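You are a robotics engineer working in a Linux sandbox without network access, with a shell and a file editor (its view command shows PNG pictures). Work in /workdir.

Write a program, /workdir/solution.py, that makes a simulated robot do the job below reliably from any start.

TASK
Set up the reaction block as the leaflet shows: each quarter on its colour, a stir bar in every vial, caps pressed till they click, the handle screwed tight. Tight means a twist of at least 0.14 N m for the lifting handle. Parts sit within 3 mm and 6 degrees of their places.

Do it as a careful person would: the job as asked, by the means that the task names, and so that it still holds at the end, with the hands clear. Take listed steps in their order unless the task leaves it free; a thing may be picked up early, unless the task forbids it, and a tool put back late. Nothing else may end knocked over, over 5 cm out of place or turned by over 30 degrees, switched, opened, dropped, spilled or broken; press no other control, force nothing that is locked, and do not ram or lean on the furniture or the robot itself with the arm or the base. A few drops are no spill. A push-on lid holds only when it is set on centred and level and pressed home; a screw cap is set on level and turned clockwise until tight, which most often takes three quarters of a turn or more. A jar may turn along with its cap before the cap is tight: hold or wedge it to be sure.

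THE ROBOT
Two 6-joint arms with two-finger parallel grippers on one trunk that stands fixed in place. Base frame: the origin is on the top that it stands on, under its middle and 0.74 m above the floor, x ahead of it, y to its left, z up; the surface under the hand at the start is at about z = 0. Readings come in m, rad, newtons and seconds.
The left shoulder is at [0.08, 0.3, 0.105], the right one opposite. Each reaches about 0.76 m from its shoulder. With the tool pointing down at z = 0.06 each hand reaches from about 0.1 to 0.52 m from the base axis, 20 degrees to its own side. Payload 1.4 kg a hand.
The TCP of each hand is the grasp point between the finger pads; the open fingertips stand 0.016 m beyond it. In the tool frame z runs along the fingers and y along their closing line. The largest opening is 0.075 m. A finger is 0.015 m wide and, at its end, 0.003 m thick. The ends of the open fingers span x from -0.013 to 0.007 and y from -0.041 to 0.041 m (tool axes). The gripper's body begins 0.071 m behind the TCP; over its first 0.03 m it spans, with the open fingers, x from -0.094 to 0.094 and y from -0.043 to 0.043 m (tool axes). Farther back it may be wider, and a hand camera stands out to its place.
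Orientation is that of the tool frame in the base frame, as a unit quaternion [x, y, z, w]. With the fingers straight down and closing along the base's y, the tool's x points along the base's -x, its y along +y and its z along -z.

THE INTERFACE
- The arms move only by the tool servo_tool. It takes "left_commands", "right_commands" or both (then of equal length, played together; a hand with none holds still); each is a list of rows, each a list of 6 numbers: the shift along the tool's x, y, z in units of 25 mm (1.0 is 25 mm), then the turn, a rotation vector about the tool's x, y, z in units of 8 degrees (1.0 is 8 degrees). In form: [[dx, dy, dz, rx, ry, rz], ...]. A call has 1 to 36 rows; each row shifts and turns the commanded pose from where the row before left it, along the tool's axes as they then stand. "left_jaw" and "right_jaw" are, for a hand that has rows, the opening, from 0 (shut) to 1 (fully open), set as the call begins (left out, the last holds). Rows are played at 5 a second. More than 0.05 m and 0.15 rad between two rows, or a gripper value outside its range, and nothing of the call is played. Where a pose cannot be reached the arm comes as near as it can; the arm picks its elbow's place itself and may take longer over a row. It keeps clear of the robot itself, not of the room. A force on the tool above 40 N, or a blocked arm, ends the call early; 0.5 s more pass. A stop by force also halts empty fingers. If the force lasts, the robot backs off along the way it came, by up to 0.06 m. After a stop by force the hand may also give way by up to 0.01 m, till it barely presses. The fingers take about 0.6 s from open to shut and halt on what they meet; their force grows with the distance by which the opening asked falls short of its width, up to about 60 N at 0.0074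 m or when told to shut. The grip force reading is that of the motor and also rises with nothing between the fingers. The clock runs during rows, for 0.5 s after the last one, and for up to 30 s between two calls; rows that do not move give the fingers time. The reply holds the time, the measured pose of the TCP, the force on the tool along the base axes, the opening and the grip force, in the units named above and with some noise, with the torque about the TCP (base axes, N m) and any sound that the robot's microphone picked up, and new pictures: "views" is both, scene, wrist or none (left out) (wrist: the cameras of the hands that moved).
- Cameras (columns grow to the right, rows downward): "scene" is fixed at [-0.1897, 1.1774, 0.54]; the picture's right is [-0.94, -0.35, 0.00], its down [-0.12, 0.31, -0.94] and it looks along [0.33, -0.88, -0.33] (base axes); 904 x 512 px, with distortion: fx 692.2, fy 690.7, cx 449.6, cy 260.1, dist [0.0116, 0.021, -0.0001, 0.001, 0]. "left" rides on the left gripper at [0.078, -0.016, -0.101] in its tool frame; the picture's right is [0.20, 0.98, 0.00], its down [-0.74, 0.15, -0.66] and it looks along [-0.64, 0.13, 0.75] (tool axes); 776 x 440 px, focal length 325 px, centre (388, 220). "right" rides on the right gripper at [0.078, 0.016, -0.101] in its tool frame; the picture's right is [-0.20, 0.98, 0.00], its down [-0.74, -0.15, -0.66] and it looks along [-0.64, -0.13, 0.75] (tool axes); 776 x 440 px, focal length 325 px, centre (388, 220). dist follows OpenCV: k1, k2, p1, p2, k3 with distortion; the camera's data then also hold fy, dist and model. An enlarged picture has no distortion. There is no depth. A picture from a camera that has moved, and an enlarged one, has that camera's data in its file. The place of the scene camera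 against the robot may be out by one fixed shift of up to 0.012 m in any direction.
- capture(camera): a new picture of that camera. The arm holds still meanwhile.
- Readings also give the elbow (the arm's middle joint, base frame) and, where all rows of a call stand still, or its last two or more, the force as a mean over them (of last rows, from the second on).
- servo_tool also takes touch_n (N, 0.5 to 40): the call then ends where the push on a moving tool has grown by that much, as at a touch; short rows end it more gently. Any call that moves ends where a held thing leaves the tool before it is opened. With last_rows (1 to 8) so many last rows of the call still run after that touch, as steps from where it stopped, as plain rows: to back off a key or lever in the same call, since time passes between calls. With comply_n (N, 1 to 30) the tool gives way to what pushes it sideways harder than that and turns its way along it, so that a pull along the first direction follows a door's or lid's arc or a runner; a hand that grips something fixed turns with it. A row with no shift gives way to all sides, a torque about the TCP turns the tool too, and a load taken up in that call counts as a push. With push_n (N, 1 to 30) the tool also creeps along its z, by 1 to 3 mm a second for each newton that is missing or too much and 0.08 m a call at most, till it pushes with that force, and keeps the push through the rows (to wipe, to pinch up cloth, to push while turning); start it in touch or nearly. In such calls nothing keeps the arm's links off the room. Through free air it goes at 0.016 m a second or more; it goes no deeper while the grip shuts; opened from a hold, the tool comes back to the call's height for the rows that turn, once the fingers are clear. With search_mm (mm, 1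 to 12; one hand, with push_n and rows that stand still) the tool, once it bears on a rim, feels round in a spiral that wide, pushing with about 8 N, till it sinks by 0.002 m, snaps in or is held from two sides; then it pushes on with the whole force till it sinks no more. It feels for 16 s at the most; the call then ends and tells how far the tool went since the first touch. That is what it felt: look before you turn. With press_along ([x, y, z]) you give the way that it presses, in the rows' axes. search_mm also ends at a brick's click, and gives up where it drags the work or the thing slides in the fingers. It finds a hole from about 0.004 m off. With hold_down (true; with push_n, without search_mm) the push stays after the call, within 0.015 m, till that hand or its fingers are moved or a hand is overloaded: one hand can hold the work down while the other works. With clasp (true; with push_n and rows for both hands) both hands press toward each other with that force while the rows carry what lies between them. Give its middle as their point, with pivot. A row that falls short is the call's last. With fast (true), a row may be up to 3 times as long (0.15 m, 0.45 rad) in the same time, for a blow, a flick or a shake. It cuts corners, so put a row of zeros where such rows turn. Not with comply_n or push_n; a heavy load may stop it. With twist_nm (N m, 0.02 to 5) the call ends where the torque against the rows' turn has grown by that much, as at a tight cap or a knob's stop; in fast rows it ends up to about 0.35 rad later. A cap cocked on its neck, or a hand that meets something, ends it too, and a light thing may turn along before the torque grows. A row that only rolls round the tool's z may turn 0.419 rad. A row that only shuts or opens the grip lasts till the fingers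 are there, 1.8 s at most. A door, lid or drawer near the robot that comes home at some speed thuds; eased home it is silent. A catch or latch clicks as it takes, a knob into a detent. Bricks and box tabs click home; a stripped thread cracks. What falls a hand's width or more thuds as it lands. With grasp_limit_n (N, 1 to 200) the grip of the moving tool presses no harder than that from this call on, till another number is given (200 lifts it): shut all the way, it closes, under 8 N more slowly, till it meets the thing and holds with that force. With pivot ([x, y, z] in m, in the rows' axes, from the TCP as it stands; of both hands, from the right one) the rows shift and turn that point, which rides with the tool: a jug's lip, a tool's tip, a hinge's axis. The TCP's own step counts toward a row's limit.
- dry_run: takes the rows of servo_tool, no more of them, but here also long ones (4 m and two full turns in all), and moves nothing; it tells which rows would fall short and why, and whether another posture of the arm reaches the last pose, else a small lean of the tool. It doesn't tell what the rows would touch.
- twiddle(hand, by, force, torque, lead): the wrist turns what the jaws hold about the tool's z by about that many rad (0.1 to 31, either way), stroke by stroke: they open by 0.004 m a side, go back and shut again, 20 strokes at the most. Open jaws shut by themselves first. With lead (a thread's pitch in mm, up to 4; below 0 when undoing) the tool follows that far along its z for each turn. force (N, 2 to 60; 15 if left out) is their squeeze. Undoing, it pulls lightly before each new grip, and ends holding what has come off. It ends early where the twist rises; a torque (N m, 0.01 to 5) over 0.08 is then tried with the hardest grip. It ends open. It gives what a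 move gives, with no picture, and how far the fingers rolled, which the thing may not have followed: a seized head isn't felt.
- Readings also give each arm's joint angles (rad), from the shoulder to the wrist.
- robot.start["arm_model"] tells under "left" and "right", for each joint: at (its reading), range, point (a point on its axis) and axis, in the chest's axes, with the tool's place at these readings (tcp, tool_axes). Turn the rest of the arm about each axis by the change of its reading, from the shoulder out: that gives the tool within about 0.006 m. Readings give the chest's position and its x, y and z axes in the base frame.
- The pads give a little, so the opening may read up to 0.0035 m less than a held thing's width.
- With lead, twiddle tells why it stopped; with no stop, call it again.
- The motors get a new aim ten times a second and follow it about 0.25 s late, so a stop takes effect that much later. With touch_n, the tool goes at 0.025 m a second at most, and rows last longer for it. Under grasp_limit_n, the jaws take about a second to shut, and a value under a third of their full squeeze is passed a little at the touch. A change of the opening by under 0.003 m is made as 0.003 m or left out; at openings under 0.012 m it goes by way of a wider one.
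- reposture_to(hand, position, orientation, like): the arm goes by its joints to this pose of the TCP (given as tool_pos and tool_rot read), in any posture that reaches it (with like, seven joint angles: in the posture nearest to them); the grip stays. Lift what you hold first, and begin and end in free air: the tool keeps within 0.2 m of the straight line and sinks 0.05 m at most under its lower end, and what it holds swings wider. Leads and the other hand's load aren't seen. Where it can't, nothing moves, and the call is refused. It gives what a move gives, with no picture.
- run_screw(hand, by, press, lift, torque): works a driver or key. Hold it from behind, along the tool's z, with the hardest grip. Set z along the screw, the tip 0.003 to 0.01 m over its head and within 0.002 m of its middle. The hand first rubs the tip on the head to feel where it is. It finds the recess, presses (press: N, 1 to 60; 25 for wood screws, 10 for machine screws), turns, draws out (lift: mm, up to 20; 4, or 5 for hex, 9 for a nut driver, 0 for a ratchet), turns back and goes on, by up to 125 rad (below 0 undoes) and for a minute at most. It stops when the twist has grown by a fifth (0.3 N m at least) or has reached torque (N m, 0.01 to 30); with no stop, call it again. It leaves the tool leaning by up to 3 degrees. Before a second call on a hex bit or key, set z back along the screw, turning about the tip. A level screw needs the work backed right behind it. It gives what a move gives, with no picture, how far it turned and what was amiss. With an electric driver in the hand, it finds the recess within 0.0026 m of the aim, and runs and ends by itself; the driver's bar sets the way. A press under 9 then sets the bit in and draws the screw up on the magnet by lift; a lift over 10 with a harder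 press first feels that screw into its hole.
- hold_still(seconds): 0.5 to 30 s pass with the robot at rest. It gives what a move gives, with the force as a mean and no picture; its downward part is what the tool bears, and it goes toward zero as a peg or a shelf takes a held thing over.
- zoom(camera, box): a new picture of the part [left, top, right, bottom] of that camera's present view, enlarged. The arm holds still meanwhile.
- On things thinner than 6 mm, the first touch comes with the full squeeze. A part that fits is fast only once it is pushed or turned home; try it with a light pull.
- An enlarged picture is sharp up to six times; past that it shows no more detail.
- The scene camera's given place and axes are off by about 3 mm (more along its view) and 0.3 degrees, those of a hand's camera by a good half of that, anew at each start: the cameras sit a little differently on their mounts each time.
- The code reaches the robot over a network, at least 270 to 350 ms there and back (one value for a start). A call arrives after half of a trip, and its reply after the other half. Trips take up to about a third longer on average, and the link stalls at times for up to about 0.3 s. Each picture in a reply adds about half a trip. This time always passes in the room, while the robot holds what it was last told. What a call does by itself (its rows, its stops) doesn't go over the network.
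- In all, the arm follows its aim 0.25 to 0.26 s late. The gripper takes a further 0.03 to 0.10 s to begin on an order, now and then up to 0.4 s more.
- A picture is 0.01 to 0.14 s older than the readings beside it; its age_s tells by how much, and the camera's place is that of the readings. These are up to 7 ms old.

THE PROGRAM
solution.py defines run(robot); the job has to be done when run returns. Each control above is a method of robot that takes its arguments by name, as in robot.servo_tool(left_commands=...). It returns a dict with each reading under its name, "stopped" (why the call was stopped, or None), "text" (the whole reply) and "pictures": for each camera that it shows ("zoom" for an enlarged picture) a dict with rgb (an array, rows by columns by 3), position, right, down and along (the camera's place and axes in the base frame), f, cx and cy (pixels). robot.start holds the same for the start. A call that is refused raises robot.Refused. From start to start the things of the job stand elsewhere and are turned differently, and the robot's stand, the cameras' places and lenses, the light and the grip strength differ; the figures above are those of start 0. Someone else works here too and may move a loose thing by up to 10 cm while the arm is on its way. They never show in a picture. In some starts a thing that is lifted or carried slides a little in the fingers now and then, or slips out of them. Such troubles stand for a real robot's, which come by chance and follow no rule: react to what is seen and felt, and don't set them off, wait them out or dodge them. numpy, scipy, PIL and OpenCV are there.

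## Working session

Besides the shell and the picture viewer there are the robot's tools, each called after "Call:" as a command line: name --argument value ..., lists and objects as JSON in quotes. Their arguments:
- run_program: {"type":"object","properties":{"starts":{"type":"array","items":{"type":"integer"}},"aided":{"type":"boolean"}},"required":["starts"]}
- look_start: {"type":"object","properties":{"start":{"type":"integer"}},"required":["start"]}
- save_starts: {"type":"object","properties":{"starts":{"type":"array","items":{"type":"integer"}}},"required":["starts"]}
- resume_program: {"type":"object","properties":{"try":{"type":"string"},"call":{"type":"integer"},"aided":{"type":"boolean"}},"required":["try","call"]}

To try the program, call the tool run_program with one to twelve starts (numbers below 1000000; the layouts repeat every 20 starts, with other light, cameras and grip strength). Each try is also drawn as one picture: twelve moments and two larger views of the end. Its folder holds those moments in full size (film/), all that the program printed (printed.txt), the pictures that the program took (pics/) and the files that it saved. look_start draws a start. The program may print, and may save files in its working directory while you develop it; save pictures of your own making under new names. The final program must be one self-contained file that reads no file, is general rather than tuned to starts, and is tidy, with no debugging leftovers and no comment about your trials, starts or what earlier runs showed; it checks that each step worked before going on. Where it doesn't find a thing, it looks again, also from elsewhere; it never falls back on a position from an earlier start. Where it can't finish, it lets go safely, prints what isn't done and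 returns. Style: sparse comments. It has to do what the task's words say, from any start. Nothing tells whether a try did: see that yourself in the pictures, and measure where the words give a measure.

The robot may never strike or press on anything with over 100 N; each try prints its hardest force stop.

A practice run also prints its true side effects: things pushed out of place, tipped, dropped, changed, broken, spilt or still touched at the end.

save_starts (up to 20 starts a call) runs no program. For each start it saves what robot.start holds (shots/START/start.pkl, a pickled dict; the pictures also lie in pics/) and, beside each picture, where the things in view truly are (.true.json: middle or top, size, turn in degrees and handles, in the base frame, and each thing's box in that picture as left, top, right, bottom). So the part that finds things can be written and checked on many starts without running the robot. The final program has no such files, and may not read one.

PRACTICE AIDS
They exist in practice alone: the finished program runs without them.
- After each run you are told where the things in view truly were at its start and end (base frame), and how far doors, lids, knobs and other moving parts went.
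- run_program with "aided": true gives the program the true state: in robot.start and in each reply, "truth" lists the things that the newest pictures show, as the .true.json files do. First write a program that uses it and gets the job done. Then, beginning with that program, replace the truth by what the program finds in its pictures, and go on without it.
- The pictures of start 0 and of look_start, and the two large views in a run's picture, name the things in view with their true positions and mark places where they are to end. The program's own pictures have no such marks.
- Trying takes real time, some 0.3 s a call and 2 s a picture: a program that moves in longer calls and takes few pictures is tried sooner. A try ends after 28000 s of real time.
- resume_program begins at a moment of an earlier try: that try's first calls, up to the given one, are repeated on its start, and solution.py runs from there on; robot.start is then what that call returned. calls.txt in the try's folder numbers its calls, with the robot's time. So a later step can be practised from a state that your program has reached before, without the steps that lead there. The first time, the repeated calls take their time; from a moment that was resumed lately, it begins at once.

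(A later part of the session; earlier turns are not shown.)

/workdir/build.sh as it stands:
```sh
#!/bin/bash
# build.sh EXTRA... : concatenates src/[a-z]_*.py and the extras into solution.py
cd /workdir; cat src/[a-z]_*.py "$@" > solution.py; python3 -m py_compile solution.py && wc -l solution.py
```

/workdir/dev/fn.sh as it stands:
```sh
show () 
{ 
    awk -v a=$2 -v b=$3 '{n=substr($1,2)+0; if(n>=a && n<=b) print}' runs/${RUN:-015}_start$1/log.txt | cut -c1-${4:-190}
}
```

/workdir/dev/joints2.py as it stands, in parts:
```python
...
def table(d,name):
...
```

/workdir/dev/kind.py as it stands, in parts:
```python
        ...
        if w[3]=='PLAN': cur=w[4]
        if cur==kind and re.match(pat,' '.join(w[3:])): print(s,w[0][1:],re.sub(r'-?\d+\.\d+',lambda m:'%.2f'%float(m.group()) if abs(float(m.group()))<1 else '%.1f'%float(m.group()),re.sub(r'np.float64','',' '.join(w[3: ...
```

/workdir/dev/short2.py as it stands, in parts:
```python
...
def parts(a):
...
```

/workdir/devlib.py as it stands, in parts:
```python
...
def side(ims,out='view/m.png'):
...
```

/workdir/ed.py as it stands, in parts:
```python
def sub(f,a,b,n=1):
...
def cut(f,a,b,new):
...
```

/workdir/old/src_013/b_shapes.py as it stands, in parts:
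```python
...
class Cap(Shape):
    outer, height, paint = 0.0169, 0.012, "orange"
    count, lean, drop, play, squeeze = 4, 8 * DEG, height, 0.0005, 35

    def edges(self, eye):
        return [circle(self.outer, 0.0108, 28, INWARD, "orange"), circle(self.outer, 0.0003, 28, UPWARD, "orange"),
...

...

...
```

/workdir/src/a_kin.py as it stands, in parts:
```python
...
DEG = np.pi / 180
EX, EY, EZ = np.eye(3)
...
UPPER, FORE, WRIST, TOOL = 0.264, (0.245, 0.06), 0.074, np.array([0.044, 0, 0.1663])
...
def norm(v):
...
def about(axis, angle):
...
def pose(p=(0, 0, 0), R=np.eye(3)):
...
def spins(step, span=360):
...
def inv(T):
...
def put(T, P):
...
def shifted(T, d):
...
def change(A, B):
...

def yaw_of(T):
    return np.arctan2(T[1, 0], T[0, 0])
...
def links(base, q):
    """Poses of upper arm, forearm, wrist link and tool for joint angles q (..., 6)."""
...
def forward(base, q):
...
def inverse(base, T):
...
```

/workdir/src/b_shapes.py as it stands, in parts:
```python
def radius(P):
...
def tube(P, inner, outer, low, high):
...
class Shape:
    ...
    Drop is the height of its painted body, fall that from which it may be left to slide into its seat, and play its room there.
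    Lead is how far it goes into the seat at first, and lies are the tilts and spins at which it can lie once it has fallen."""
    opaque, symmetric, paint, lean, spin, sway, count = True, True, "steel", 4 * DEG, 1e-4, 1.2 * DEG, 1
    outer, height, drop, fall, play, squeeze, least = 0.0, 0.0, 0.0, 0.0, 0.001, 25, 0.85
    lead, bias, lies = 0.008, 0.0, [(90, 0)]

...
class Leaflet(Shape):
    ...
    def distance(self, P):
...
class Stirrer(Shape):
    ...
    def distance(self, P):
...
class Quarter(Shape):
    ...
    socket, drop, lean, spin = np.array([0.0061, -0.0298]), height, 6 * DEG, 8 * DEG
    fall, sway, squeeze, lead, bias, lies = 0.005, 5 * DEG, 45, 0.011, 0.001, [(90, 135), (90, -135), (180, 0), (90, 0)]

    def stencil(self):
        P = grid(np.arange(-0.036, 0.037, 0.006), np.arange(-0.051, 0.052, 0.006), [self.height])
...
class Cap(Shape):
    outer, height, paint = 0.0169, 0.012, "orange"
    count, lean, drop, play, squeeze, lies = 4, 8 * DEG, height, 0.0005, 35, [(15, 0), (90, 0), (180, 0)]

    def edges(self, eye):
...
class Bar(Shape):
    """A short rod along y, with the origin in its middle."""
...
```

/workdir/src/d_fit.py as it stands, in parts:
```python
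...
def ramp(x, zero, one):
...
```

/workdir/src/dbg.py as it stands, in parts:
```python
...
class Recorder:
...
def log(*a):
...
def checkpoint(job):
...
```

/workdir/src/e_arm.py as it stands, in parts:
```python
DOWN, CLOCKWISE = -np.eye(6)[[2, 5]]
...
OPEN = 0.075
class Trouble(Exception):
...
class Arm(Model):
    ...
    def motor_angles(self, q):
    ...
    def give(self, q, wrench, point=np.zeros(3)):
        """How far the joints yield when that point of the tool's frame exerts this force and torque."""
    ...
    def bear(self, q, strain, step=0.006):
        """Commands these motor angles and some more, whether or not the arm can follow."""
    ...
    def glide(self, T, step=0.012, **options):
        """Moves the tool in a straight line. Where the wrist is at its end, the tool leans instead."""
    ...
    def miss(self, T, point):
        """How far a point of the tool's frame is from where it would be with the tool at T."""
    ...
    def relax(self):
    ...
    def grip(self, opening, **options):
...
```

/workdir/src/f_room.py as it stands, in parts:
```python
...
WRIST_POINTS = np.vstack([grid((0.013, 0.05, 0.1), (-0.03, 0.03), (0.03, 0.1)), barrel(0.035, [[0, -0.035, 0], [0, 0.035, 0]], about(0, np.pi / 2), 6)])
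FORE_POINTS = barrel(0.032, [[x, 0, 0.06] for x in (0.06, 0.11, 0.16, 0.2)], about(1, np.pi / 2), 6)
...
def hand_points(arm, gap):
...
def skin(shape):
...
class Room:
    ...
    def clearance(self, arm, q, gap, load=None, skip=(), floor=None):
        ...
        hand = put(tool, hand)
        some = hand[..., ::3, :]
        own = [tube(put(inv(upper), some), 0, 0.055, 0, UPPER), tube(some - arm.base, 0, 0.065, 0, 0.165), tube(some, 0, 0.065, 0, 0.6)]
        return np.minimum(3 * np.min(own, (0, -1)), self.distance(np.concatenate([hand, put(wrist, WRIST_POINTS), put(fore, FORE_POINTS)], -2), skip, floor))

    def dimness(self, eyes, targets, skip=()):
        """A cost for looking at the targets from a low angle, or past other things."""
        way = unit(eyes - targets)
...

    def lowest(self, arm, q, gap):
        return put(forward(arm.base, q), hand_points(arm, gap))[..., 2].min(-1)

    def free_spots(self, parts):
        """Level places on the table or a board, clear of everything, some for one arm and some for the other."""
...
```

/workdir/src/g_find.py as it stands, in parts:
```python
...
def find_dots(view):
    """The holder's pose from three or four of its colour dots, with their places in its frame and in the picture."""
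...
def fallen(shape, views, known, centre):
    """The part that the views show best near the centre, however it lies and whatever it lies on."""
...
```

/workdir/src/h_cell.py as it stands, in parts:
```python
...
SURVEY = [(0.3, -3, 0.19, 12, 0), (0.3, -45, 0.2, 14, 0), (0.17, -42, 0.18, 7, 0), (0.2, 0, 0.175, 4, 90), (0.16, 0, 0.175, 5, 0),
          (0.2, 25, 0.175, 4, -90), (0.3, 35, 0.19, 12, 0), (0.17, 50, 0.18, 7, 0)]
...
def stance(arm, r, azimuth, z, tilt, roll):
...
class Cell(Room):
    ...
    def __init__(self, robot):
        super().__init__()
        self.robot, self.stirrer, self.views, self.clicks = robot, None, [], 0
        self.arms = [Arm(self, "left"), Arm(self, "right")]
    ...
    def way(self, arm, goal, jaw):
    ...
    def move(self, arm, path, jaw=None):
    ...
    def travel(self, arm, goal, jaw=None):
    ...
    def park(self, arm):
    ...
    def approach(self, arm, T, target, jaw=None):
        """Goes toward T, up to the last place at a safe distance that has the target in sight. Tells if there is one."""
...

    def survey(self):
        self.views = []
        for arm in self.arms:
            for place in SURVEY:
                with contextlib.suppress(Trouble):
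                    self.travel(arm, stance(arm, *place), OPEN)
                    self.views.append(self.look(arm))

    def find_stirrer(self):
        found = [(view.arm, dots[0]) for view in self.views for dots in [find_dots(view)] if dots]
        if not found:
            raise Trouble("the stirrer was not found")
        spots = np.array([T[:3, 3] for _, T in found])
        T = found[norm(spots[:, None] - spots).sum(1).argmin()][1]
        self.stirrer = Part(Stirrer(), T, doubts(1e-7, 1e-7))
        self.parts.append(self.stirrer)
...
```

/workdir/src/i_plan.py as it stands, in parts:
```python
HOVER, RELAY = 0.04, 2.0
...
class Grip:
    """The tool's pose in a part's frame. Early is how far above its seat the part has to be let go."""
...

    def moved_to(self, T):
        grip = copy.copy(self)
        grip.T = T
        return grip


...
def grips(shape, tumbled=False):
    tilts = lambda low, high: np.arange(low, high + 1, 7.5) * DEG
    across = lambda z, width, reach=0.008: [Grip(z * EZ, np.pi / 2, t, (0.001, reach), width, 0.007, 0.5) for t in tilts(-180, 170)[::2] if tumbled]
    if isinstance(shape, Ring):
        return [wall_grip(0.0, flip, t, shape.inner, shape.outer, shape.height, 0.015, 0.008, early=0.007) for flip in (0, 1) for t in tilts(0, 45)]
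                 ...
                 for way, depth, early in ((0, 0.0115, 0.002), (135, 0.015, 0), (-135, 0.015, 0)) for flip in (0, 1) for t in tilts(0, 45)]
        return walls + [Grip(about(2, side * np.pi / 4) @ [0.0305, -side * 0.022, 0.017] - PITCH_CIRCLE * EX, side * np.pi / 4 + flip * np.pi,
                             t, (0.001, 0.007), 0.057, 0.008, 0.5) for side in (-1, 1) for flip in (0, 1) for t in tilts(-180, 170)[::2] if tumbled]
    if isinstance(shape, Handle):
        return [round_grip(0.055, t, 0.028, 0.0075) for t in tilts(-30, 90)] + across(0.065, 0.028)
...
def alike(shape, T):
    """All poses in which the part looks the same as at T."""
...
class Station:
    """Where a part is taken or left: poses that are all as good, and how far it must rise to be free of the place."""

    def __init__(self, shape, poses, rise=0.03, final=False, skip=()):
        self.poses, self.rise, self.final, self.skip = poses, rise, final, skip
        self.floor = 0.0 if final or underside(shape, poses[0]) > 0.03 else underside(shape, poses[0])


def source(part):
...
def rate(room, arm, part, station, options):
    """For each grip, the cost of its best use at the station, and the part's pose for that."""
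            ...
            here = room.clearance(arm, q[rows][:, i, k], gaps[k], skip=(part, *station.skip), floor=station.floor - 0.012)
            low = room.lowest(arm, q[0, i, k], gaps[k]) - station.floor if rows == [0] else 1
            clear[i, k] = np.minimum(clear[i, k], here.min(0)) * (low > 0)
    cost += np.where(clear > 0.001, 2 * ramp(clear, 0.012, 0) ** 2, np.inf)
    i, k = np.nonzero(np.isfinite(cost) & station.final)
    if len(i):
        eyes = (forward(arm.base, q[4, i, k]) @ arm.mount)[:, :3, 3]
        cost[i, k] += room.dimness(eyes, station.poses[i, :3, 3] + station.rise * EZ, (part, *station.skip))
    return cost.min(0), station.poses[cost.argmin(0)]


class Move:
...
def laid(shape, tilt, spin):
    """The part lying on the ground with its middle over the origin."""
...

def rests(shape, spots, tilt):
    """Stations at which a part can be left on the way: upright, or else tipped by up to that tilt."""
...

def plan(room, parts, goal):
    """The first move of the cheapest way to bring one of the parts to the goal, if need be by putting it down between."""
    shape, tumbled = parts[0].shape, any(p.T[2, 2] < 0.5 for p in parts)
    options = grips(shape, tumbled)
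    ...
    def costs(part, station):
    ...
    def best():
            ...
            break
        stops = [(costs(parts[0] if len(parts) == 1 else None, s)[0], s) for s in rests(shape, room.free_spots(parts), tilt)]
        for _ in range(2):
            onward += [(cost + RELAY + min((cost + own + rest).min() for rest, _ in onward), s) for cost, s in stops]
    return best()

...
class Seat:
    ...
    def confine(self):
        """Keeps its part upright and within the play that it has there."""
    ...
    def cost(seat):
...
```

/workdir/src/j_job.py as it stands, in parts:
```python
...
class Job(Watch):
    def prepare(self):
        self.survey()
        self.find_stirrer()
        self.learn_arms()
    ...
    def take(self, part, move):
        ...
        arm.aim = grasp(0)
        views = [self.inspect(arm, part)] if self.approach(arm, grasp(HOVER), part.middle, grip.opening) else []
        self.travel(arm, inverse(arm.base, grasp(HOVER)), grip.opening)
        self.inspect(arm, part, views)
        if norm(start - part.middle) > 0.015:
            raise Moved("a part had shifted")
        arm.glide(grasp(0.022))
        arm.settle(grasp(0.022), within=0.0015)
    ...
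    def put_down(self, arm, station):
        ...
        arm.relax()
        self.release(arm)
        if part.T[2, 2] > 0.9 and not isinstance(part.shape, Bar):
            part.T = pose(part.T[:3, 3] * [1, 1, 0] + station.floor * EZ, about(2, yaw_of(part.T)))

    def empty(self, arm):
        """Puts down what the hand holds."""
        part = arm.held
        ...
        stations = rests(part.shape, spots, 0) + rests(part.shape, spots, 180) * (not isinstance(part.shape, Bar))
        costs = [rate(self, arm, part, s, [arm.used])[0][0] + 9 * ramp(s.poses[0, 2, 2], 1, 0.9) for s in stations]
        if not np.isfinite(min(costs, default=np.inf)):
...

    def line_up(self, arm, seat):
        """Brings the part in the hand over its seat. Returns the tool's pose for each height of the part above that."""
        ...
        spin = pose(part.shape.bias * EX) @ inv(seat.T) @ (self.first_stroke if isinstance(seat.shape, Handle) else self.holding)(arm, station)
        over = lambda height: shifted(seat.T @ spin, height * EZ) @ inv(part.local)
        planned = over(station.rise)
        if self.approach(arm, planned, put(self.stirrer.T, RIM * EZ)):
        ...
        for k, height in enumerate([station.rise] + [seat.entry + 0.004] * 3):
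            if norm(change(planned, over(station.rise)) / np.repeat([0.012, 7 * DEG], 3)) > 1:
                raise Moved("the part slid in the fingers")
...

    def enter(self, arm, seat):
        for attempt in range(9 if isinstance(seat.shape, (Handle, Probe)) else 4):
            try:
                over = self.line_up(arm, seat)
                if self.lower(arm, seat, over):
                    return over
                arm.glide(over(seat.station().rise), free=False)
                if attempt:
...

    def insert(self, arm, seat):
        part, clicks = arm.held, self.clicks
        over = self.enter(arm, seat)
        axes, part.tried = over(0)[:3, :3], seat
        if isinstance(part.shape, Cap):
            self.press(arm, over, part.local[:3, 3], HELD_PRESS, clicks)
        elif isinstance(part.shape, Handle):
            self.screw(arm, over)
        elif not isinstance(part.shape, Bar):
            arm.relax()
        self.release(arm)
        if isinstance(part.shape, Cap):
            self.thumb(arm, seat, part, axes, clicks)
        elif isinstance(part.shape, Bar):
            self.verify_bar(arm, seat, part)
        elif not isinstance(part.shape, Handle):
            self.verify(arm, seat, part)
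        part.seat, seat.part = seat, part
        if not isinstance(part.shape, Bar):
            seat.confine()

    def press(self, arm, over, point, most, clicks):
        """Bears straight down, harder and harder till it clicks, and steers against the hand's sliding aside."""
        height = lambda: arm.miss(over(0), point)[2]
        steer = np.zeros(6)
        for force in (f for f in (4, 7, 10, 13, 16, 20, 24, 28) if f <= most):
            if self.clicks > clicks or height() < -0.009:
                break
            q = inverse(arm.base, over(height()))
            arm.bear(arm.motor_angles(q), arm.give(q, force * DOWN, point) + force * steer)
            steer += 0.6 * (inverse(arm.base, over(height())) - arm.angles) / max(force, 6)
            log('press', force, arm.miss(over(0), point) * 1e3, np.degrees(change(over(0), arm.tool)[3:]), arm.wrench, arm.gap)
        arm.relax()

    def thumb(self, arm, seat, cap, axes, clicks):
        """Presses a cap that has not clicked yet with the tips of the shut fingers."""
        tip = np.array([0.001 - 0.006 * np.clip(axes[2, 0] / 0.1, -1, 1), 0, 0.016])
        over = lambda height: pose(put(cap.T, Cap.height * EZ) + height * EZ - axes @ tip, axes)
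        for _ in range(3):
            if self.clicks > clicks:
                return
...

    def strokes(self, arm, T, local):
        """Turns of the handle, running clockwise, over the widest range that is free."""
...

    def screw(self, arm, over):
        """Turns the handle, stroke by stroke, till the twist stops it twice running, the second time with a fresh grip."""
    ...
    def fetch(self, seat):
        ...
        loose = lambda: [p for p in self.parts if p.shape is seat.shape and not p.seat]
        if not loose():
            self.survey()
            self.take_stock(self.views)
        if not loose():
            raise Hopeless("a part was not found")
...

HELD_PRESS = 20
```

```bash
cd /workdir/dev; (timeout 570 python3 find1.py 0 1 2 3 4 5 6 7 8 9 > /tmp/a.txt 2>&1 &); timeout 570 python3 find1.py 10 11 12 13 14 15 16 17 18 19 > /tmp/b.txt 2>&1; sleep 20; cat /tmp/a.txt /tmp/b.txt | sed -E 's/\|rin.*\|han[^|]*//' | cut -c1-220
```

```text
 0 |cap 182/92 178/93 169/86 167/89 |pro 156/80 |gla 158/71 154/68 130/69 113/64 |bar 166/82 161/85 154/81 154/80  t11
 1 |cap 184/94 182/93 176/88 176/85 |pro 165/77 |gla 166/59 163/64 149/71 144/51 |bar 175/88 173/85 169/87 164/82  t13
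 2 |cap 180/93 (179/94) (175/87) 172/92 ?2 |pro 167/80 |gla 173/70 156/56 151/64 145/57 |bar 170/83 169/89 167/87 166/85  t12
 3 |cap 179/91 (171/89) 170/87 (168/81) ?2 |pro 137/79 |gla 159/57 157/72 153/62 123/67 |bar 171/84 161/78 160/83 153/84  t12
 4 |cap 185/95 183/94 182/94 181/93 |pro 151/70 |gla 173/76 156/63 151/63 111/55 |bar 180/91 175/91 173/85 172/86  t11
 5 |cap (181/96) 180/93 174/88 (168/81) ?2 |pro 161/79 |gla 171/68 138/68 138/72 125/58 |bar 175/88 161/78 159/85 158/81  t11
 6 |cap 185/95 183/95 183/94 166/81 |pro 161/79 |gla 175/80 150/71 120/75 107/64 |bar 179/93 176/89 168/83 161/83  t12
 7 |cap 185/95 185/95 177/88 165/83 |pro 169/80 |gla 153/62 149/68 149/63 146/63 |bar 177/91 176/90 174/86 173/86  t12
 8 |cap 184/93 175/86 166/85 164/89 |pro 163/80 |gla 148/61 143/64 139/67 117/62 |bar 165/87 160/85 150/84 143/77  t12
 9 |cap 180/89 178/90 172/85 166/85 |pro 159/74 |gla 153/56 139/55 138/55 134/55 |bar 174/89 174/86 166/81 160/81  t13
10 |cap 179/90 177/95 176/93 169/92 |pro 165/78 |gla 159/61 152/64 151/59 136/62 |bar 164/89 152/84 150/86 142/82  t11
11 |cap (180/89) 178/91 175/90 170/89 ?1 |pro 160/80 |gla 174/66 171/71 169/60 146/66 |bar 175/88 175/90 171/85 162/84  t14
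12 |cap 184/94 182/92 172/84 166/84 |pro 162/81 |gla 169/66 161/59 142/58 121/56 |bar 179/90 178/89 171/84 169/85  t12
13 |cap 183/95 177/87 171/91 128/57 |pro 161/78 |gla 181/76 163/62 161/75 158/72 |bar 178/92 172/86 169/84 165/88  t12
14 |cap (184/93) 182/95 180/91 (156/74) ?2 |pro 157/79 |gla 169/68 157/67 155/70 138/57 |bar 177/87 173/90 170/84 164/85  t11
15 |cap (183/93) 181/93 176/88 (174/86) ?2 |pro 148/79 |gla 158/66 152/60 139/46 137/52 |bar 152/75 150/80 147/75 146/81  t11
16 |cap 180/89 175/91 (172/87) 166/89 ?1 |pro 169/80 |gla 165/63 164/57 157/56 154/58 |bar 178/90 167/84 164/83 163/88  t12
17 |cap 184/93 182/92 181/93 177/92 |pro 165/80 |gla 171/67 159/67 157/67 148/79 |bar 183/94 173/84 172/88 158/86  t11
18 |cap 181/92 176/92 164/90 160/71 |pro 168/79 |gla 150/64 147/56 147/70 136/58 |bar 167/84 167/83 165/85 162/86  t12
19 |cap 178/90 178/91 (176/88) 151/64 ?1 |pro 163/82 |gla 147/61 147/61 135/71 97/60 |bar 173/89 166/88 165/81 162/80  t12
```

```bash
cd /workdir; for r in 012 013 014 015; do grep -H -A3 "LOST" runs/${r}_start*/log.txt | grep -E "LOST|seek" | cut -c1-200 | sed 's/runs.//; s/.log.txt//; s/np.float64//g; s/array//'; done; source dev/fn.sh; show 1 150 205 160 | grep -vE "align|held|line up"
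```

```text
013_start1:[65 172 cpu22] LOST Ring [430.25  441.09   46.524]
013_start1-[66 172 cpu22] seek [(([0.413, 0.436, 0.016]), (1.21), (0.56))]
013_start1-[68 175 cpu22] seek [(([0.421, 0.439, 0.015]), (1.66), (0.97))]
013_start2:[65 181 cpu22] LOST Ring [441.081 514.073  52.531]
013_start2-[66 181 cpu22] seek [(([0.438, 0.511, 0.02 ]), (1.68), (0.98))]
013_start2-[68 184 cpu22] seek [(([0.438, 0.511, 0.021]), (1.73), (0.98))]
013_start4:[94 218 cpu25] LOST Quarter [399.257 335.157  57.323]
013_start4-[95 218 cpu25] seek [(([0.432, 0.285, 0.021]), (1.75), (0.92))]
013_start4-[97 222 cpu26] seek [(([0.433, 0.286, 0.021]), (1.77), (0.92))]
013_start4:[135 283 cpu28] LOST Quarter [284.352  72.385 155.804]
013_start4-[136 283 cpu28] seek []
013_start4-[138 286 cpu28] seek []
013_start4-[140 289 cpu28] seek []
013_start9:[193 354 cpu30] LOST Quarter [311.889 307.522 112.67 ]
013_start9-[194 354 cpu30] seek [(([0.304, 0.333, 0.021]), (1.77), (0.97))]
013_start9-[196 357 cpu31] seek [(([0.304, 0.333, 0.021]), (1.82), (0.97))]
015_start0:[64 188 cpu29] LOST Ring [388.76  377.225  51.202]
015_start0-[69 194 cpu29] seek 0 None ([0.373, 0.376, 0.019], 4)
015_start0-[71 198 cpu35] seek 1 (([0.384, 0.375, 0.018]), (4.359619729563575), (0.98)) ([0.373, 0.376, 0.019], 4)
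015_start1:[179 374 cpu43] LOST Quarter [336.986 360.539 125.404]
015_start1-[184 380 cpu43] seek 0 None ([0.317, 0.385, 0.041], 90)
015_start1-[186 384 cpu54] seek 1 (([0.329, 0.383, 0.033]), (92.20053107438748), (0.54)) ([0.317, 0.385, 0.041], 90)
[153 326 cpu39] sink 0.002 [-1.189  0.628  0.192] [ 0.   -0.5  -0.5   0.    0.09  0.06]
[153 326 cpu39] lowered 0.0002
[157 331 cpu39] verify [ 0.117  0.243 -0.156] [ 0.668 -0.32 ] [np.float64(1.02)] 66 ([0.379, 0.152, 0.089], 0)
[157 331 cpu41] PLAN Quarter blue 4.0875 left [257.782 366.204  21.651] tilt 15.0 relay [304. 436.   6.]
[159 337 cpu42] inspect Quarter 0.8217 102 [ 0.61  -0.295  1.466 -8.708  8.146 -1.882] TR [-11.4   1.6  -0.1] tilt 0/1
[161 341 cpu42] at grasp [0.264 0.069 0.482] [0.264 0.069 0.482] [-0.2  -1.1   1.6  -0.04  0.04  0.06]
[162 342 cpu42] gap 0.013 0.0145
[165 347 cpu42] in hand 0.8815 67 TR [-13.1   3.1   1.5] tilt 1/1
[168 352 cpu42] put down 0.003 [-1.182 -1.854  1.808] [ 0.4   0.4   2.3  -0.01  0.12  0.  ]
[169 353 cpu42] put down 0.006 [-1.368 -1.477  4.808] [-0.7  -1.4   6.5   0.09  0.17 -0.01]
[172 358 cpu42] PLAN Quarter blue 1.9222 left [302.375 434.58   23.3  ] tilt 15.0  [325.868  88.665  69.608]
[174 363 cpu42] inspect Quarter 0.806 87 [-1.197 -0.207 -2.628 -4.876 20.1   -0.864] TR [-12.2   2.8   2.5] tilt 0/1
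[176 367 cpu42] at grasp [ 1.187  0.482 -0.702] [ 1.187  0.482 -0.702] [ 0.7   0.8   1.1  -0.04  0.01  0.  ]
[177 369 cpu42] gap 0.0119 0.0131
[179 374 cpu43] HEARD thud
[179 374 cpu43] LOST Quarter [336.986 360.539 125.404]
[184 380 cpu43] seek 0 None ([0.317, 0.385, 0.041], 90)
[186 384 cpu54] seek 1 (array([0.329, 0.383, 0.033]), np.float64(92.20053107438748), np.float64(0.54)) ([0.317, 0.385, 0.041], 90)
[186 384 cpu58] PLAN Quarter blue 8.4267 left [328.696 382.82   33.103] tilt 45.0 relay [316.021 423.979  30.263]
[188 404 cpu58] inspect Quarter 0.9084 85 [  0.563  -0.445  -0.531 330.058 182.596  73.937] TR [-12.8   3.7   0.2] tilt 90/89
[190 408 cpu59] inspect Quarter 0.5982 67 [-0.721  0.836 -1.284  3.255  7.22   8.64 ] TR [-13.2   7.1   2.4] tilt 90/89
[192 413 cpu59] at grasp [ 4.499 -0.927  7.208] [ 4.499 -0.927  7.208] [-1.2  -2.8   5.2  -0.03  0.04  0.02]
[194 416 cpu59] TROUBLE the grip failed
[194 416 cpu62] PLAN Quarter blue inf left [329.022 381.972  32.217] tilt 0.0  [325.868  88.665  69.608]
[194 416 cpu62] GIVEUP quarters a part is out of reach
[194 416 cpu63] PLAN Handle black 0.605 left [394.625 298.093  35.956] tilt 22.5  [353.102 114.183 103.256]
[196 423 cpu63] inspect Handle 0.2306 70 [  0.989   6.643  -0.478  30.98  -20.34   -0.241] TR [  8.1  36.4 -18.5] tilt 82/2
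[199 427 cpu64] seek 0 None ([0.403, 0.34, 0.017], 82)
[201 431 cpu67] seek 1 (array([0.414, 0.334, 0.012]), np.float64(82.20642666889201), np.float64(0.9)) ([0.403, 0.34, 0.017], 82)
[201 431 cpu67] TROUBLE a part was not where it had been
[201 431 cpu68] PLAN Handle black 2.4357 left [413.923 333.671  11.835] tilt 75.0  [353.102 114.183 103.256]
[203 438 cpu68] inspect Handle 0.7394 89 [ -1.179   1.31   -5.168  67.965 -30.78   -3.311] TR [-9.7  5.5  7.6] tilt 82/78
[205 440 cpu68] inspect Handle 0.7781 80 [ -0.558  -0.629   0.569 -17.185   1.849  -3.496] TR [-9.2  6.1  7.6] tilt 82/79grep: runs/014_start*/log.txt: No such file or directory
```

```bash
cd /workdir; python3 - <<'E'
import sys; sys.path.insert(0,'/workdir')
from ed import *
J='src/j_job.py'
# caps
cut(J,"    def insert(self, arm, seat):","    def strokes(self, arm, T, local):",'''    def insert(self, arm, seat):
        part = arm.held
        if isinstance(part.shape, Cap):
            self.click_on(arm, seat)
        elif isinstance(part.shape, Handle):
            self.screw(arm, seat, self.enter(arm, seat))
        else:
            self.enter(arm, seat)
            if not isinstance(part.shape, Bar):
                arm.relax()
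        part.tried = seat
        self.release(arm)
        if isinstance(part.shape, Bar):
            self.verify_bar(arm, seat, part)
        elif not isinstance(part.shape, (Handle, Cap)):
            self.verify(arm, seat, part)
        part.seat, seat.part = seat, part
        if not isinstance(part.shape, Bar):
            seat.confine()

    def press(self, arm, over, clicks):
        """Bears straight down, harder and harder till it clicks, and steers against the hand's sliding aside."""
        point, steer = arm.held.local[:3, 3], np.zeros(6)
        height = lambda: arm.miss(over(0), point)[2]
        for force in (4, 7, 10, 13, 16, 20, 24, 28):
            if self.clicks > clicks or height() < -0.009:
                break
            q = inverse(arm.base, over(height()))
            arm.bear(arm.motor_angles(q), arm.give(q, force * DOWN, point) + force * steer)
            steer += 0.6 * (inverse(arm.base, over(height())) - arm.angles) / max(force, 6)
            log('press', force, arm.miss(over(0), point) * 1e3, np.degrees(change(over(0), arm.tool)[3:]), arm.wrench, arm.gap)
        arm.relax()

    def click_on(self, arm, seat):
        """Presses the cap on. One that does not click is lifted off, and tried again a little to either side."""
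        clicks = self.clicks
        for aside in (0, 0, 0.0025, -0.0025):
            over = self.enter(arm, seat, aside)
            self.press(arm, over, clicks)
            if self.clicks > clicks:
                return
            log('TROUBLE no click')
            arm.glide(over(seat.station().rise), free=False)
        raise Trouble("a cap did not click")

''')
sub(J,"    def enter(self, arm, seat):","    def enter(self, arm, seat, aside=0):")
sub(J,"over = self.line_up(arm, seat)","over = self.line_up(arm, seat, aside)")
sub(J,"    def line_up(self, arm, seat):","    def line_up(self, arm, seat, aside):")
sub(J,"        over = lambda height: shifted(seat.T @ spin, height * EZ) @ inv(part.local)\n","        over = lambda height: shifted(seat.T @ spin, height * EZ + aside * np.cross(arm.aim[:3, 1], EZ)) @ inv(part.local)\n")
sub(J,"    def screw(self, arm, over):","    def screw(self, arm, seat, over):")
sub(J,"        self.release(arm)\n        raise Hopeless(\"the handle jammed","        arm.held.tried = seat\n        self.release(arm)\n        raise Hopeless(\"the handle jammed")
sub(J,"\n\nHELD_PRESS = 20\n","")
E
grep -n "tried" src/*.py; tail -12 src/j_job.py; cat ed.py
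```

```text
src/b_shapes.py:244:        self.shape, self.holder, self.local, self.seat, self.tried = shape, None, T, None, None
src/b_shapes.py:277:        return bool(self.tried) and radius((self.T - self.tried.T)[:3, 3]) < 0.02 and self.T[2, 3] > self.tried.T[2, 3] - 0.01
src/h_cell.py:125:        stirrer, tried, count = self.stirrer, [], 0
src/h_cell.py:126:        while count < 5 and len(tried) < 10:
src/h_cell.py:131:            novelty = norm((q[:, None] - np.reshape(tried, (-1, 6))) * [1, 2, 2, 1, 1, 0.5]).min(1, initial=9)
src/h_cell.py:133:            tried.append(q[(novelty + steep if count else np.minimum(novelty, 0.5) + steep - abs(q[:, 4:]).sum(1)).argmax()])
src/h_cell.py:134:            if self.route(arm, tried[-1], OPEN) is None:
src/h_cell.py:136:            self.travel(arm, tried[-1])
src/i_plan.py:90:        station = part.tried.station()
src/i_plan.py:91:        return Station(part.shape, alike(part.shape, part.T), station.rise - (part.T - part.tried.T)[2, 3].clip(0, 0.008), False, station.skip)
src/j_job.py:275:        arm.held, arm.held_gap, arm.used, part.tried = part, arm.gap, grip, None
src/j_job.py:418:        part.tried = seat
src/j_job.py:442:        """Presses the cap on. One that does not click is lifted off, and tried again a little to either side."""
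src/j_job.py:489:        arm.held.tried = seat
            if seat.part:
                return
        raise Hopeless(failure)

    def work(self):
        self.prepare()
        for name, seats in self.steps.items():
            while any(s.part is None for s in seats):
                checkpoint(self)
                self.fill(hardest(self, [s for s in seats if s.part is None]))
        for arm in self.arms:
            self.park(arm)
def sub(f,a,b,n=1):
    f='/workdir/'+f;s=open(f).read();assert a in s,(f,a);open(f,'w').write(s.replace(a,b) if n==0 else s.replace(a,b,n))
def cut(f,a,b,new):
    f='/workdir/'+f;s=open(f).read();i=s.index(a);j=s.index(b,i+1) if b else len(s);open(f,'w').write(s[:i]+new+s[j:])
```

```bash
cd /workdir; python3 - <<'E'
import sys; sys.path.insert(0,'/workdir')
from ed import *
J='src/j_job.py';P='src/i_plan.py';B='src/b_shapes.py';F='src/f_room.py';H='src/h_cell.py'
sub(J,"    def screw(self, arm, seat, over):","    def screw(self, arm, over):")
sub(J,"self.screw(arm, seat, self.enter(arm, seat))","self.screw(arm, self.enter(arm, seat))")
sub(J,"        arm.held.tried = seat\n        self.release","        self.release")
sub(J,"        part.tried = seat\n        self.release","        self.release")
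sub(J,"                if self.lower(arm, seat, over):\n","                if self.lower(arm, seat, over):\n                    arm.held.tried = seat\n")
# re-rate
sub(J,'''        views = [self.inspect(arm, part)] if self.approach(arm, grasp(HOVER), part.middle, grip.opening) else []
        self.travel(arm, inverse(arm.base, grasp(HOVER)), grip.opening)
        self.inspect(arm, part, views)
        if norm(start - part.middle) > 0.015:
            raise Moved("a part had shifted")
''','''
        def inspect(*earlier):
            view = self.inspect(arm, part, earlier)
            if differ(arm.aim, grasp(0), 0.006, 5 * DEG):
                station = source(part)
                station.poses = (part.T @ twist)[None]
                if norm(start - part.middle) > 0.015 or rate(self, arm, part, station, [grip])[0][0] > move.cost + 1.5:
                    raise Moved("a part had shifted")
            return view

        views = [inspect()] if self.approach(arm, grasp(HOVER), part.middle, grip.opening) else []
        self.travel(arm, inverse(arm.base, grasp(HOVER)), grip.opening)
        inspect(*views)
''')
sub(J,"if norm(change(planned, over(station.rise)) / np.repeat([0.012, 7 * DEG], 3)) > 1:","if differ(planned, over(station.rise), 0.012, 7 * DEG):")
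sub('src/a_kin.py',"def yaw_of(T):",'''def differ(A, B, shift, angle):
    return norm(change(A, B) / np.repeat([shift, angle], 3)) > 1


def yaw_of(T):''')
# own body, stoop
cut(F,"        some = hand[..., ::3, :]\n","\n    def dimness",'''        motor_upper, _, _, motor_tool = links(arm.base, q - arm.params[:6])
        some = put(motor_tool, hand_points(arm, gap)[..., ::3, :])
        own = [tube(put(inv(motor_upper), some), 0, 0.055, 0, UPPER), tube(some - arm.base, 0, 0.065, 0, 0.165), tube(some, 0, 0.065, 0, 0.6)]
        return np.minimum(np.min(own, (0, -1)), self.distance(np.concatenate([hand, put(wrist, WRIST_POINTS), put(fore, FORE_POINTS)], -2), skip, floor))
''')
cut(F,"    def lowest(self, arm, q, gap):","    def free_spots",'''    def stoop(self, arm, q, gap):
        """How low the hand comes, and how deep its outer parts dip among the low things on the table."""
        tool = forward(arm.base, q)
        P = put(tool, hand_points(arm, gap))
        return P[..., 2].min(-1), (ramp(radius(P - tool[..., None, :3, 3]), 0.03, 0.07) * ramp(P[..., 2], 0.03, 0.012)).max(-1)

''')
sub(P,'''            low = room.lowest(arm, q[0, i, k], gaps[k]) - station.floor if rows == [0] else 1
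            clear[i, k] = np.minimum(clear[i, k], here.min(0)) * (low > 0)
    cost += np.where(clear > 0.001, 2 * ramp(clear, 0.012, 0) ** 2, np.inf)
    i, k = np.nonzero(np.isfinite(cost) & station.final)
    if len(i):
''','''            clear[i, k] = np.minimum(clear[i, k], here.min(0))
    cost += np.where(clear > 0.001, 2 * ramp(clear, 0.012, 0) ** 2, np.inf)
    i, k = np.nonzero(np.isfinite(cost))
    if len(i) and not station.final:
        low, dip = room.stoop(arm, q[0, i, k], opening[k])
        cost[i, k] += np.where(low > station.floor, 1.5 * dip, np.inf)
    elif len(i):
''')
E
sed -n '/def clearance/,/def dimness/p' src/f_room.py; cat dev/plan1.py; cat dev/short2.py | head -30
```

```text
    def clearance(self, arm, q, gap, load=None, skip=(), floor=None):
        upper, fore, wrist, tool = links(arm.base, q)
        hand = hand_points(arm, gap) if load is None else np.vstack([hand_points(arm, gap), load])
        hand = put(tool, hand)
        motor_upper, _, _, motor_tool = links(arm.base, q - arm.params[:6])
        some = put(motor_tool, hand_points(arm, gap)[..., ::3, :])
        own = [tube(put(inv(motor_upper), some), 0, 0.055, 0, UPPER), tube(some - arm.base, 0, 0.065, 0, 0.165), tube(some, 0, 0.065, 0, 0.6)]
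        return np.minimum(np.min(own, (0, -1)), self.distance(np.concatenate([hand, put(wrist, WRIST_POINTS), put(fore, FORE_POINTS)], -2), skip, floor))

    def dimness(self, eyes, targets, skip=()):
from data import *
import time
def world(s):
    c,truth,G=data(s);lf,keep=pickle.load(open(rundir(s)+'/found.pkl','rb'));c.parts.append(Part(Leaflet(),lf));c.ground=.012;c.steps=S=leaflet_steps(c.stirrer);L=list(S.values())
    KINDS=dict([('ring',L[0][0].shape),*[(x.shape.paint+' q',x.shape) for x in L[1]],('handle',L[2][0].shape),('cap',L[5][0].shape),('probe',L[6][0].shape),('glass',L[3][0].shape),('bar',L[4][0].shape)])
    P=[Part(KINDS[n],T) for n,T in keep];c.parts+=P;c.level=level_map(c.views,[c.stirrer]+[p for p in P if p.shape.paint!="label"]);return c,P
if __name__=='__main__':
  for s in map(int,sys.argv[1:]):
    c,P=world(s);out='%2d'%s;t0=time.time()
    for nm,seats in list(c.steps.items())[:int(os.environ.get("N",9))]:
        seats=list(seats);out+=' |'+nm.split()[-1][:2]
        while seats:
            seat=hardest(c,seats);seats.remove(seat);goal=seat.station();cand=[p for p in P if p.shape is seat.shape and not p.seat];out+=' '
            for k in range(4):
                p,m=plan(c,cand,goal);cand=[p]
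                if not np.isfinite(m.cost): out+='INF';break
                arm=m.arm;out+=arm.name[0]+('%.1f'%m.cost if k==0 else '')
                park=stance(arm,*PARK);g=m.grip;T=m.source@g.T
                if c.route(arm,inverse(arm.base,shifted(T,m.source[:3,:3]@g.back*HOVER)),g.opening,park) is None: out+='!a'
                D=rate(c,arm,p,m.station,[g])[1][0];c.parts.remove(p);arm.held=p;p.local=inv(g.T)
                if c.route(arm,inverse(arm.base,shifted(D@g.T,m.station.rise*EZ)),g.width,inverse(arm.base,shifted(T,.036*EZ))) is None: out+='!b'
                arm.held=None;c.parts.append(p);p.T=D
                if m.station is goal: break
            p.T=goal.poses[0] if nm!='stir bars' else shifted(goal.poses[0],-.063*EZ);p.seat=seat;seat.part=p
    print(out,'t%.0f'%(time.time()-t0),flush=True)
from state import *
import glob
np.set_printoptions(precision=2,suppress=True,linewidth=200)
def parts(a):
    upper,fore,wrist,tool=links(a.base,a.q);o=[]
    for P in (hand_points(a,a.gap)[:2*len(FINGER_POINTS)],BODY_POINTS,CAMERA_POINTS*[1,a.side,1]):
        W=put(tool,P);o+=[tube(put(inv(upper),W),0,.055,0,UPPER).min(),tube(W-a.base,0,.065,0,.165).min(),tube(W,0,.065,0,.6).min()]
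    return np.array(o)*1e3
for d in sorted(glob.glob('/workdir/runs/01[235]_start*')):
    last=None
    for r in light(d):
        if r[1]!='servo_tool' or 'refused' in r[3]: continue
        h='left' if 'left_commands' in r[2] else 'right';a=Model.__new__(Model);a.name=h;a.side=1 if h=='left' else -1;a.base=np.array([.06,.3*a.side,0]);a.link=None;a.read(r[3])
        m=[v for k,v in r[3].items() if 'out of reach' in k]
        if m and 'body' in m[0]:
            if last is None or abs(a.q-last).max()>.08: print(d[-11:],r[0],h[0],a.q,parts(a).round().astype(int),(forward(a.base,a.q)[:3,3]*1e3).round(),round(a.gap*1e3))
            last=a.q
```

```bash
cd /workdir; python3 - <<'E'
import sys; sys.path.insert(0,'/workdir')
from ed import *
J='src/j_job.py';P='src/i_plan.py';B='src/b_shapes.py';F='src/f_room.py';H='src/h_cell.py'
cut(F,"        hand = put(tool, hand)\n        motor_upper","\n    def dimness",'''        motor_upper, _, _, motor_tool = links(arm.base, q - arm.params[:6])
        some = put(motor_tool, hand[..., ::3, :])
        own = [tube(put(inv(motor_upper), some), 0, 0.055, 0, UPPER), tube(some - arm.base, 0, 0.065, 0, 0.165), tube(some, 0, 0.065, 0, 0.6)]
        points = np.concatenate([put(tool, hand), put(wrist, WRIST_POINTS), put(fore, FORE_POINTS)], -2)
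        return np.minimum(np.min(own, (0, -1)), self.distance(points, skip, floor))
''')
sub(P,'''    def moved_to(self, T):
        grip = copy.copy(self)
        grip.T = T
        return grip
''','''    def moved_to(self, T, R=np.eye(3)):
        grip = copy.copy(self)
        grip.T, grip.back = T, R @ self.back
        return grip


def all_round(point, axes, width, reach=0.008):
    """Grips from every side that close along the y of these axes."""
    grip = Grip(0 * EZ, np.pi / 2, 0, (0.001, reach), width, 0.0075, 1.2)
    return [grip.moved_to(pose(point, R) @ grip.T, R) for R in axes @ about(1, np.arange(0, 360, 15) * DEG)]
''')
sub(P,'''    across = lambda z, width, reach=0.008: [Grip(z * EZ, np.pi / 2, t, (0.001, reach), width, 0.007, 0.5) for t in tilts(-180, 170)[::2] if tumbled]
''','''    across = lambda z, *sizes: all_round(z * EZ, np.eye(3), *sizes) * tumbled
''')
cut(P,"        return walls + [Grip(about(2, side","    if isinstance(shape, Handle):",'''        flats = [all_round([0.0001, side * 0.006, 0.017], about(2, (side * 45 + flip) * DEG), 0.057, 0.007) for side in (-1, 1) for flip in (-90, 90)]
        faces = [all_round([x, y, 0.017], about(0, flip * DEG), 0.0336) for x, y in ((-0.018, 0), (0.006, 0.024), (0.006, -0.024)) for flip in (-90, 90)]
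        return walls + sum(flats + faces, []) * tumbled
''')
sub(P,'''    """Where a part is taken or left: poses that are all as good, and how far it must rise to be free of the place."""

    def __init__(self, shape, poses, rise=0.03, final=False, skip=()):
        self.poses, self.rise, self.final, self.skip = poses, rise, final, skip
''','''    """Where a part is taken or left: poses that are all as good, and how far it must rise to be free of the place.
    A part that is let go aslant settles at the station after."""

    def __init__(self, shape, poses, rise=0.03, final=False, skip=(), after=None):
        self.poses, self.rise, self.final, self.skip, self.after = poses, rise, final, skip, after or self
''')
cut(P,"def rests(shape, spots, tilt):","def plan(",'''def tipped(shape, place, tilt, spin, settled):
    start, end = laid(shape, tilt, spin), laid(shape, settled, spin)
    edge = skin(shape)[put(start, skin(shape))[:, 2].argmin()]
    after = Station(shape, alike(shape, place @ shifted(end, put(start - end, edge) * EX)))
    return Station(shape, alike(shape, place @ start), after=after if settled != tilt else None)


def rests(shape, spots, tilt):
    """Stations at which a part can be left on the way: upright, or else tipped by up to that tilt."""
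    if tilt:
        ways = shape.tips + [(t, spin, t) for t, spin in shape.lies if t > 45]
        return [tipped(shape, pose(p) @ S, *way) for p in spots[:2] for S in spins(45) for way in ways if way[0] <= tilt]
    if shape.symmetric:
        poses = [] if isinstance(shape, Probe) else pose(spots)
    else:
        turns = spins(30, 180) @ pose(EZ * Bar.thick) if isinstance(shape, Bar) else spins(20)
        poses = [pose(p) @ S for p in spots[:3] for S in turns]
    return [Station(shape, alike(shape, T)) for T in poses]


''')
sub(P,"any(p.T[2, 2] < 0.5 for p in parts)","any(p.T[2, 2] < 0.8 for p in parts)")
cut(P,"        stops = [(costs(parts[0]","    return best()",'''        stops = rests(shape, room.free_spots(parts), tilt)
        rated = {s: costs(parts[0] if len(parts) == 1 else None, s)[0] for s in {*stops, *(s.after for s in stops)}}
        for _ in range(2):
            rest = own + np.min([cost for cost, _ in onward], 0)
            onward += [(rated[s] + RELAY + (rated[s.after] + rest).min(), s) for s in stops]
''')
sub(B,'''    Lead is how far it goes into the seat at first, and lies are the tilts and spins at which it can lie once it has fallen."""''','''    Lead is how far it goes into the seat at first. Lies are the tilts and spins at which it can lie once it has fallen,
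    and tips those at which it may be let go on the table, each with the tilt at which it then settles."""''')
sub(B,"lead, bias, lies = 0.008, 0.0, [(90, 0)]","lead, bias, lies, tips = 0.008, 0.0, [(90, 0)], []")
sub(B,"(180, 0), (90, 0)]\n","(180, 0), (90, 0)]\n    tips = [(32, 135, 0), (32, -135, 0), (32, 0, 0), (112, 135, 90), (112, -135, 90)]\n")
sub(B,"    count, lean, drop, play, squeeze, lies = 4, 8 * DEG, height, 0.0005, 35, [(15, 0), (90, 0), (180, 0)]\n","    count, lean, drop, play, squeeze = 4, 8 * DEG, height, 0.0005, 35\n    lies, tips = [(15, 0), (90, 0), (180, 0)], [(15, 0, 0), (45, 0, 0)]\n")
cut(J,"        if part.T[2, 2] > 0.9 and not isinstance(part.shape, Bar):","\n    def empty","        part.T = station.after.poses[0]\n")
sub(J,"9 * ramp(s.poses[0, 2, 2], 1, 0.9)","6 * ramp(s.after.poses[0, 2, 2], 1, 0.9) + 2 * (s.after is not s)")
# surveys and the end
sub(H,'''    def survey(self):
        self.views = []
        for arm in self.arms:
            for place in SURVEY:
                with contextlib.suppress(Trouble):
                    self.travel(arm, stance(arm, *place), OPEN)
''','''    def survey(self, aside):
        self.views = []
        for arm in self.arms:
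            for r, azimuth, *rest in SURVEY:
                with contextlib.suppress(Trouble):
                    self.travel(arm, stance(arm, r, azimuth + aside, *rest), OPEN)
''')
sub(H,'''        found = [(view.arm, dots[0]) for view in self.views for dots in [find_dots(view)] if dots]
        if not found:
            raise Trouble("the stirrer was not found")
        spots = np.array([T[:3, 3] for _, T in found])
        T = found[norm(spots[:, None] - spots).sum(1).argmin()][1]
''','''        for aside in (0, 14, -14):
            self.survey(aside)
            found = np.array([dots[0] for dots in map(find_dots, self.views) if dots])
            if len(found):
                break
        else:
            raise Trouble("the stirrer was not found")
        T = found[norm(found[:, None, :3, 3] - found[:, :3, 3]).sum(1).argmin()]
''')
sub(J,"        self.survey()\n        self.find_stirrer()","        self.find_stirrer()")
sub(J,'''        if not loose():
            self.survey()
            self.take_stock(self.views)
''','''        for aside in (14, -14):
            if not loose():
                self.survey(aside)
                self.take_stock(self.views)
''')
cut(J,"    def work(self):",None,'''    def work(self):
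        self.prepare()
        for seats in self.steps.values():
            while not all(seat.part for seat in seats):
                checkpoint(self)
                self.fill(hardest(self, [seat for seat in seats if not seat.part]))

    def stand_down(self):
        """Leaves both hands empty and clear of the work."""
        for arm in self.arms:
            for step in (self.empty, self.empty, self.release):
                with contextlib.suppress(Trouble, Slipped):
                    if arm.held:
                        step(arm)
        for arm in self.arms:
            with contextlib.suppress(Trouble):
                self.park(arm)


def run(robot):
    job = Job(robot)
    try:
        job.work()
    except (Trouble, Hopeless) as reason:
        log(traceback.format_exc())
        undone = [name for name, seats in job.steps.items() if not all(seat.part for seat in seats)]
        print(f"Stopped because {reason}. Not done: {', '.join(undone) or 'any of the steps'}.")
    finally:
        job.stand_down()
''')
sub(H,"self.robot, self.stirrer, self.views, self.clicks = robot, None, [], 0","self.robot, self.stirrer, self.views, self.steps, self.clicks = robot, None, [], {}, 0")
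E
python3 - <<'E'
import numpy as np
c,s=np.cos(np.pi/4),np.sin(np.pi/4)
for side in (-1,1):
    R=np.array([[c,-side*s],[side*s,c]]);print(R@[0.0305,-side*0.022]-[0.037,0])
E
```

```text
[ 0.00012311 -0.00601041]
[0.00012311 0.00601041]
```

```bash
cd /workdir; cp dev/x_run.py dev/x_run_old.py; cat > dev/x_run.py <<'E'
_run=run
def run(robot):
    robot=Recorder(robot)
    try: _run(robot);log('DONE')
    except Exception: log(traceback.format_exc());print('FAILED')
E
sed -i "s/try: S.dev_work(c,{.*});print/try: c.work();print/" dev/replay.py; ./build.sh src/dbg.py dev/x_run.py; cd dev; sed -i 's/            for k in range(4):/            for k in range(6):/; s/arm.held=None;c.parts.append(p);p.T=D/arm.held=None;c.parts.append(p);p.T=D if m.station.final else m.station.after.poses[0]/' plan1.py; (timeout 1500 python3 plan1.py 0 1 2 3 4 5 6 7 8 9 > /tmp/a.txt 2>&1 &); timeout 570 python3 plan1.py 10 11 12 13 14 15 16 17 18 19 > /tmp/b.txt 2>&1; cat /tmp/a.txt /tmp/b.txt
```

```text
2429 solution.py
 0 |ri l1.8 |qu l1.1 l2.6 l1.8 l4.2l |ha l0.5 |vi l1.7 r1.4 r0.9 r1.1 |ba l1.6 r1.5 r1.8 r3.1 |ca l1.0 r2.2 r2.4 INF |pr r0.7 t64
 1 |ri l1.8 |qu l3.0 l2.4 l1.9 l4.1l |ha l0.6 |vi l1.5 l1.1 r1.7 l3.3 |ba l1.6 l2.5 l1.6 r1.1 |ca l2.9 r3.6 r3.1l r1.5 |pr l0.8 t67
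 2 |ri l1.8 |qu l1.1 l1.7 l1.8 l1.7 |ha l0.5 |vi l2.1 l1.7 r1.8 r0.9 |ba l1.3 l1.2 r2.1 r1.2 |ca l1.8 l1.5 l1.0 r1.5 |pr l0.5 t57
 3 |ri l1.8 |qu l0.9 l2.1 l1.8 l4.2l |ha l0.5 |vi l1.3 r1.7 r4.4 l8.4lr |ba l1.1 l1.3 r1.1 r2.2 |ca l2.1 r3.0 r2.6 r1.0 |pr l0.9 t103
 4 |ri l1.8 |qu l3.0 l2.7 l1.9 l4.1l |ha l0.6 |vi r2.8 r1.5 r1.4 r6.2l |ba l1.5 r2.1 r1.0 r2.0 |ca l3.0 r3.2 r2.9 r1.0 |pr r0.9 t79
 5 |ri l1.8 |qu l1.1 l1.3 l4.1l l4.3l |ha l0.7 |vi l2.4 r1.7 r1.6 r6.2l |ba l1.4 r2.6 r2.6 r1.0 |ca r3.1 l1.3 r2.6 r1.6 |pr r1.1 t64
 6 |ri l1.8 |qu l0.9 l1.9 l4.2l l1.8 |ha l0.7 |vi l2.4 r1.6 r1.4 r0.9 |ba l1.6 l1.2 r2.1 r1.0 |ca l2.8 l1.9 r3.1 r1.1 |pr l0.9 t58
 7 |ri l1.8 |qu l1.5 l1.9 l2.0 l1.8 |ha l0.6 |vi l1.8 l1.2 r1.5 r0.9 |ba l1.8 l1.2 r1.7 r1.2 |ca l3.5 r3.2l r2.6 r1.5 |pr l0.8 t61
10 |ri l1.8 |qu l0.8 l1.7 l1.9 l1.7 |ha l0.5 |vi l2.3 r3.0l r3.8 r6.1l |ba l1.9 l1.2 l2.1 r1.3 |ca l2.9 l2.3 l2.2 r2.0 |pr l0.7 t75
11 |ri l1.8 |qu l0.9 l2.7 l4.2l l1.7 |ha l0.5 |vi l1.9 r1.4 r1.3 r4.1 |ba l1.4 r1.4 l1.2 r1.1 |ca l3.0 l2.3 r2.5 r1.0 |pr l0.8 t69
12 |ri l1.8 |qu l1.0 l1.7 l1.8 l1.8 |ha l0.7 |vi l2.4 r2.2 r1.4 r5.8l |ba l1.6 l1.2 r1.9 r1.0 |ca l3.0 r3.2l r2.9 r1.2 |pr l0.8 t68
13 |ri l1.8 |qu l1.0 l1.6 l2.0 l1.8 |ha l0.5 |vi l1.7 l1.7 r1.8 r0.9 |ba l1.8 l1.2 r2.1 r1.2 |ca l2.7 l1.2 r2.9 r1.4 |pr l0.7 t50
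14 |ri l1.8 |qu l1.1 l1.5 l4.1l l1.8 |ha l0.6 |vi l2.3 l1.2 r0.9 r1.0 |ba l1.5 r1.1 r1.4 r1.5 |ca r3.0 l2.4 r2.4 r1.7 |pr l0.5 t56
15 |ri l1.8 |qu l1.1 r1.3 l1.9 l1.8 |ha l0.6 |vi l1.5 r1.4 r1.2 r6.6r |ba l1.9 r1.6 r2.9 r3.9 |ca l1.1 r2.3 r1.9 r1.0 |pr r0.7 t93
16 |ri l1.9 |qu l1.2 l1.7 l1.8 l1.7 |ha l0.5 |vi l1.6 r2.0 r3.8 l6.3l |ba l1.5 l1.2 r2.1 r1.2 |ca l2.6 l2.7 l2.8 r1.4 |pr l0.8 t80
```

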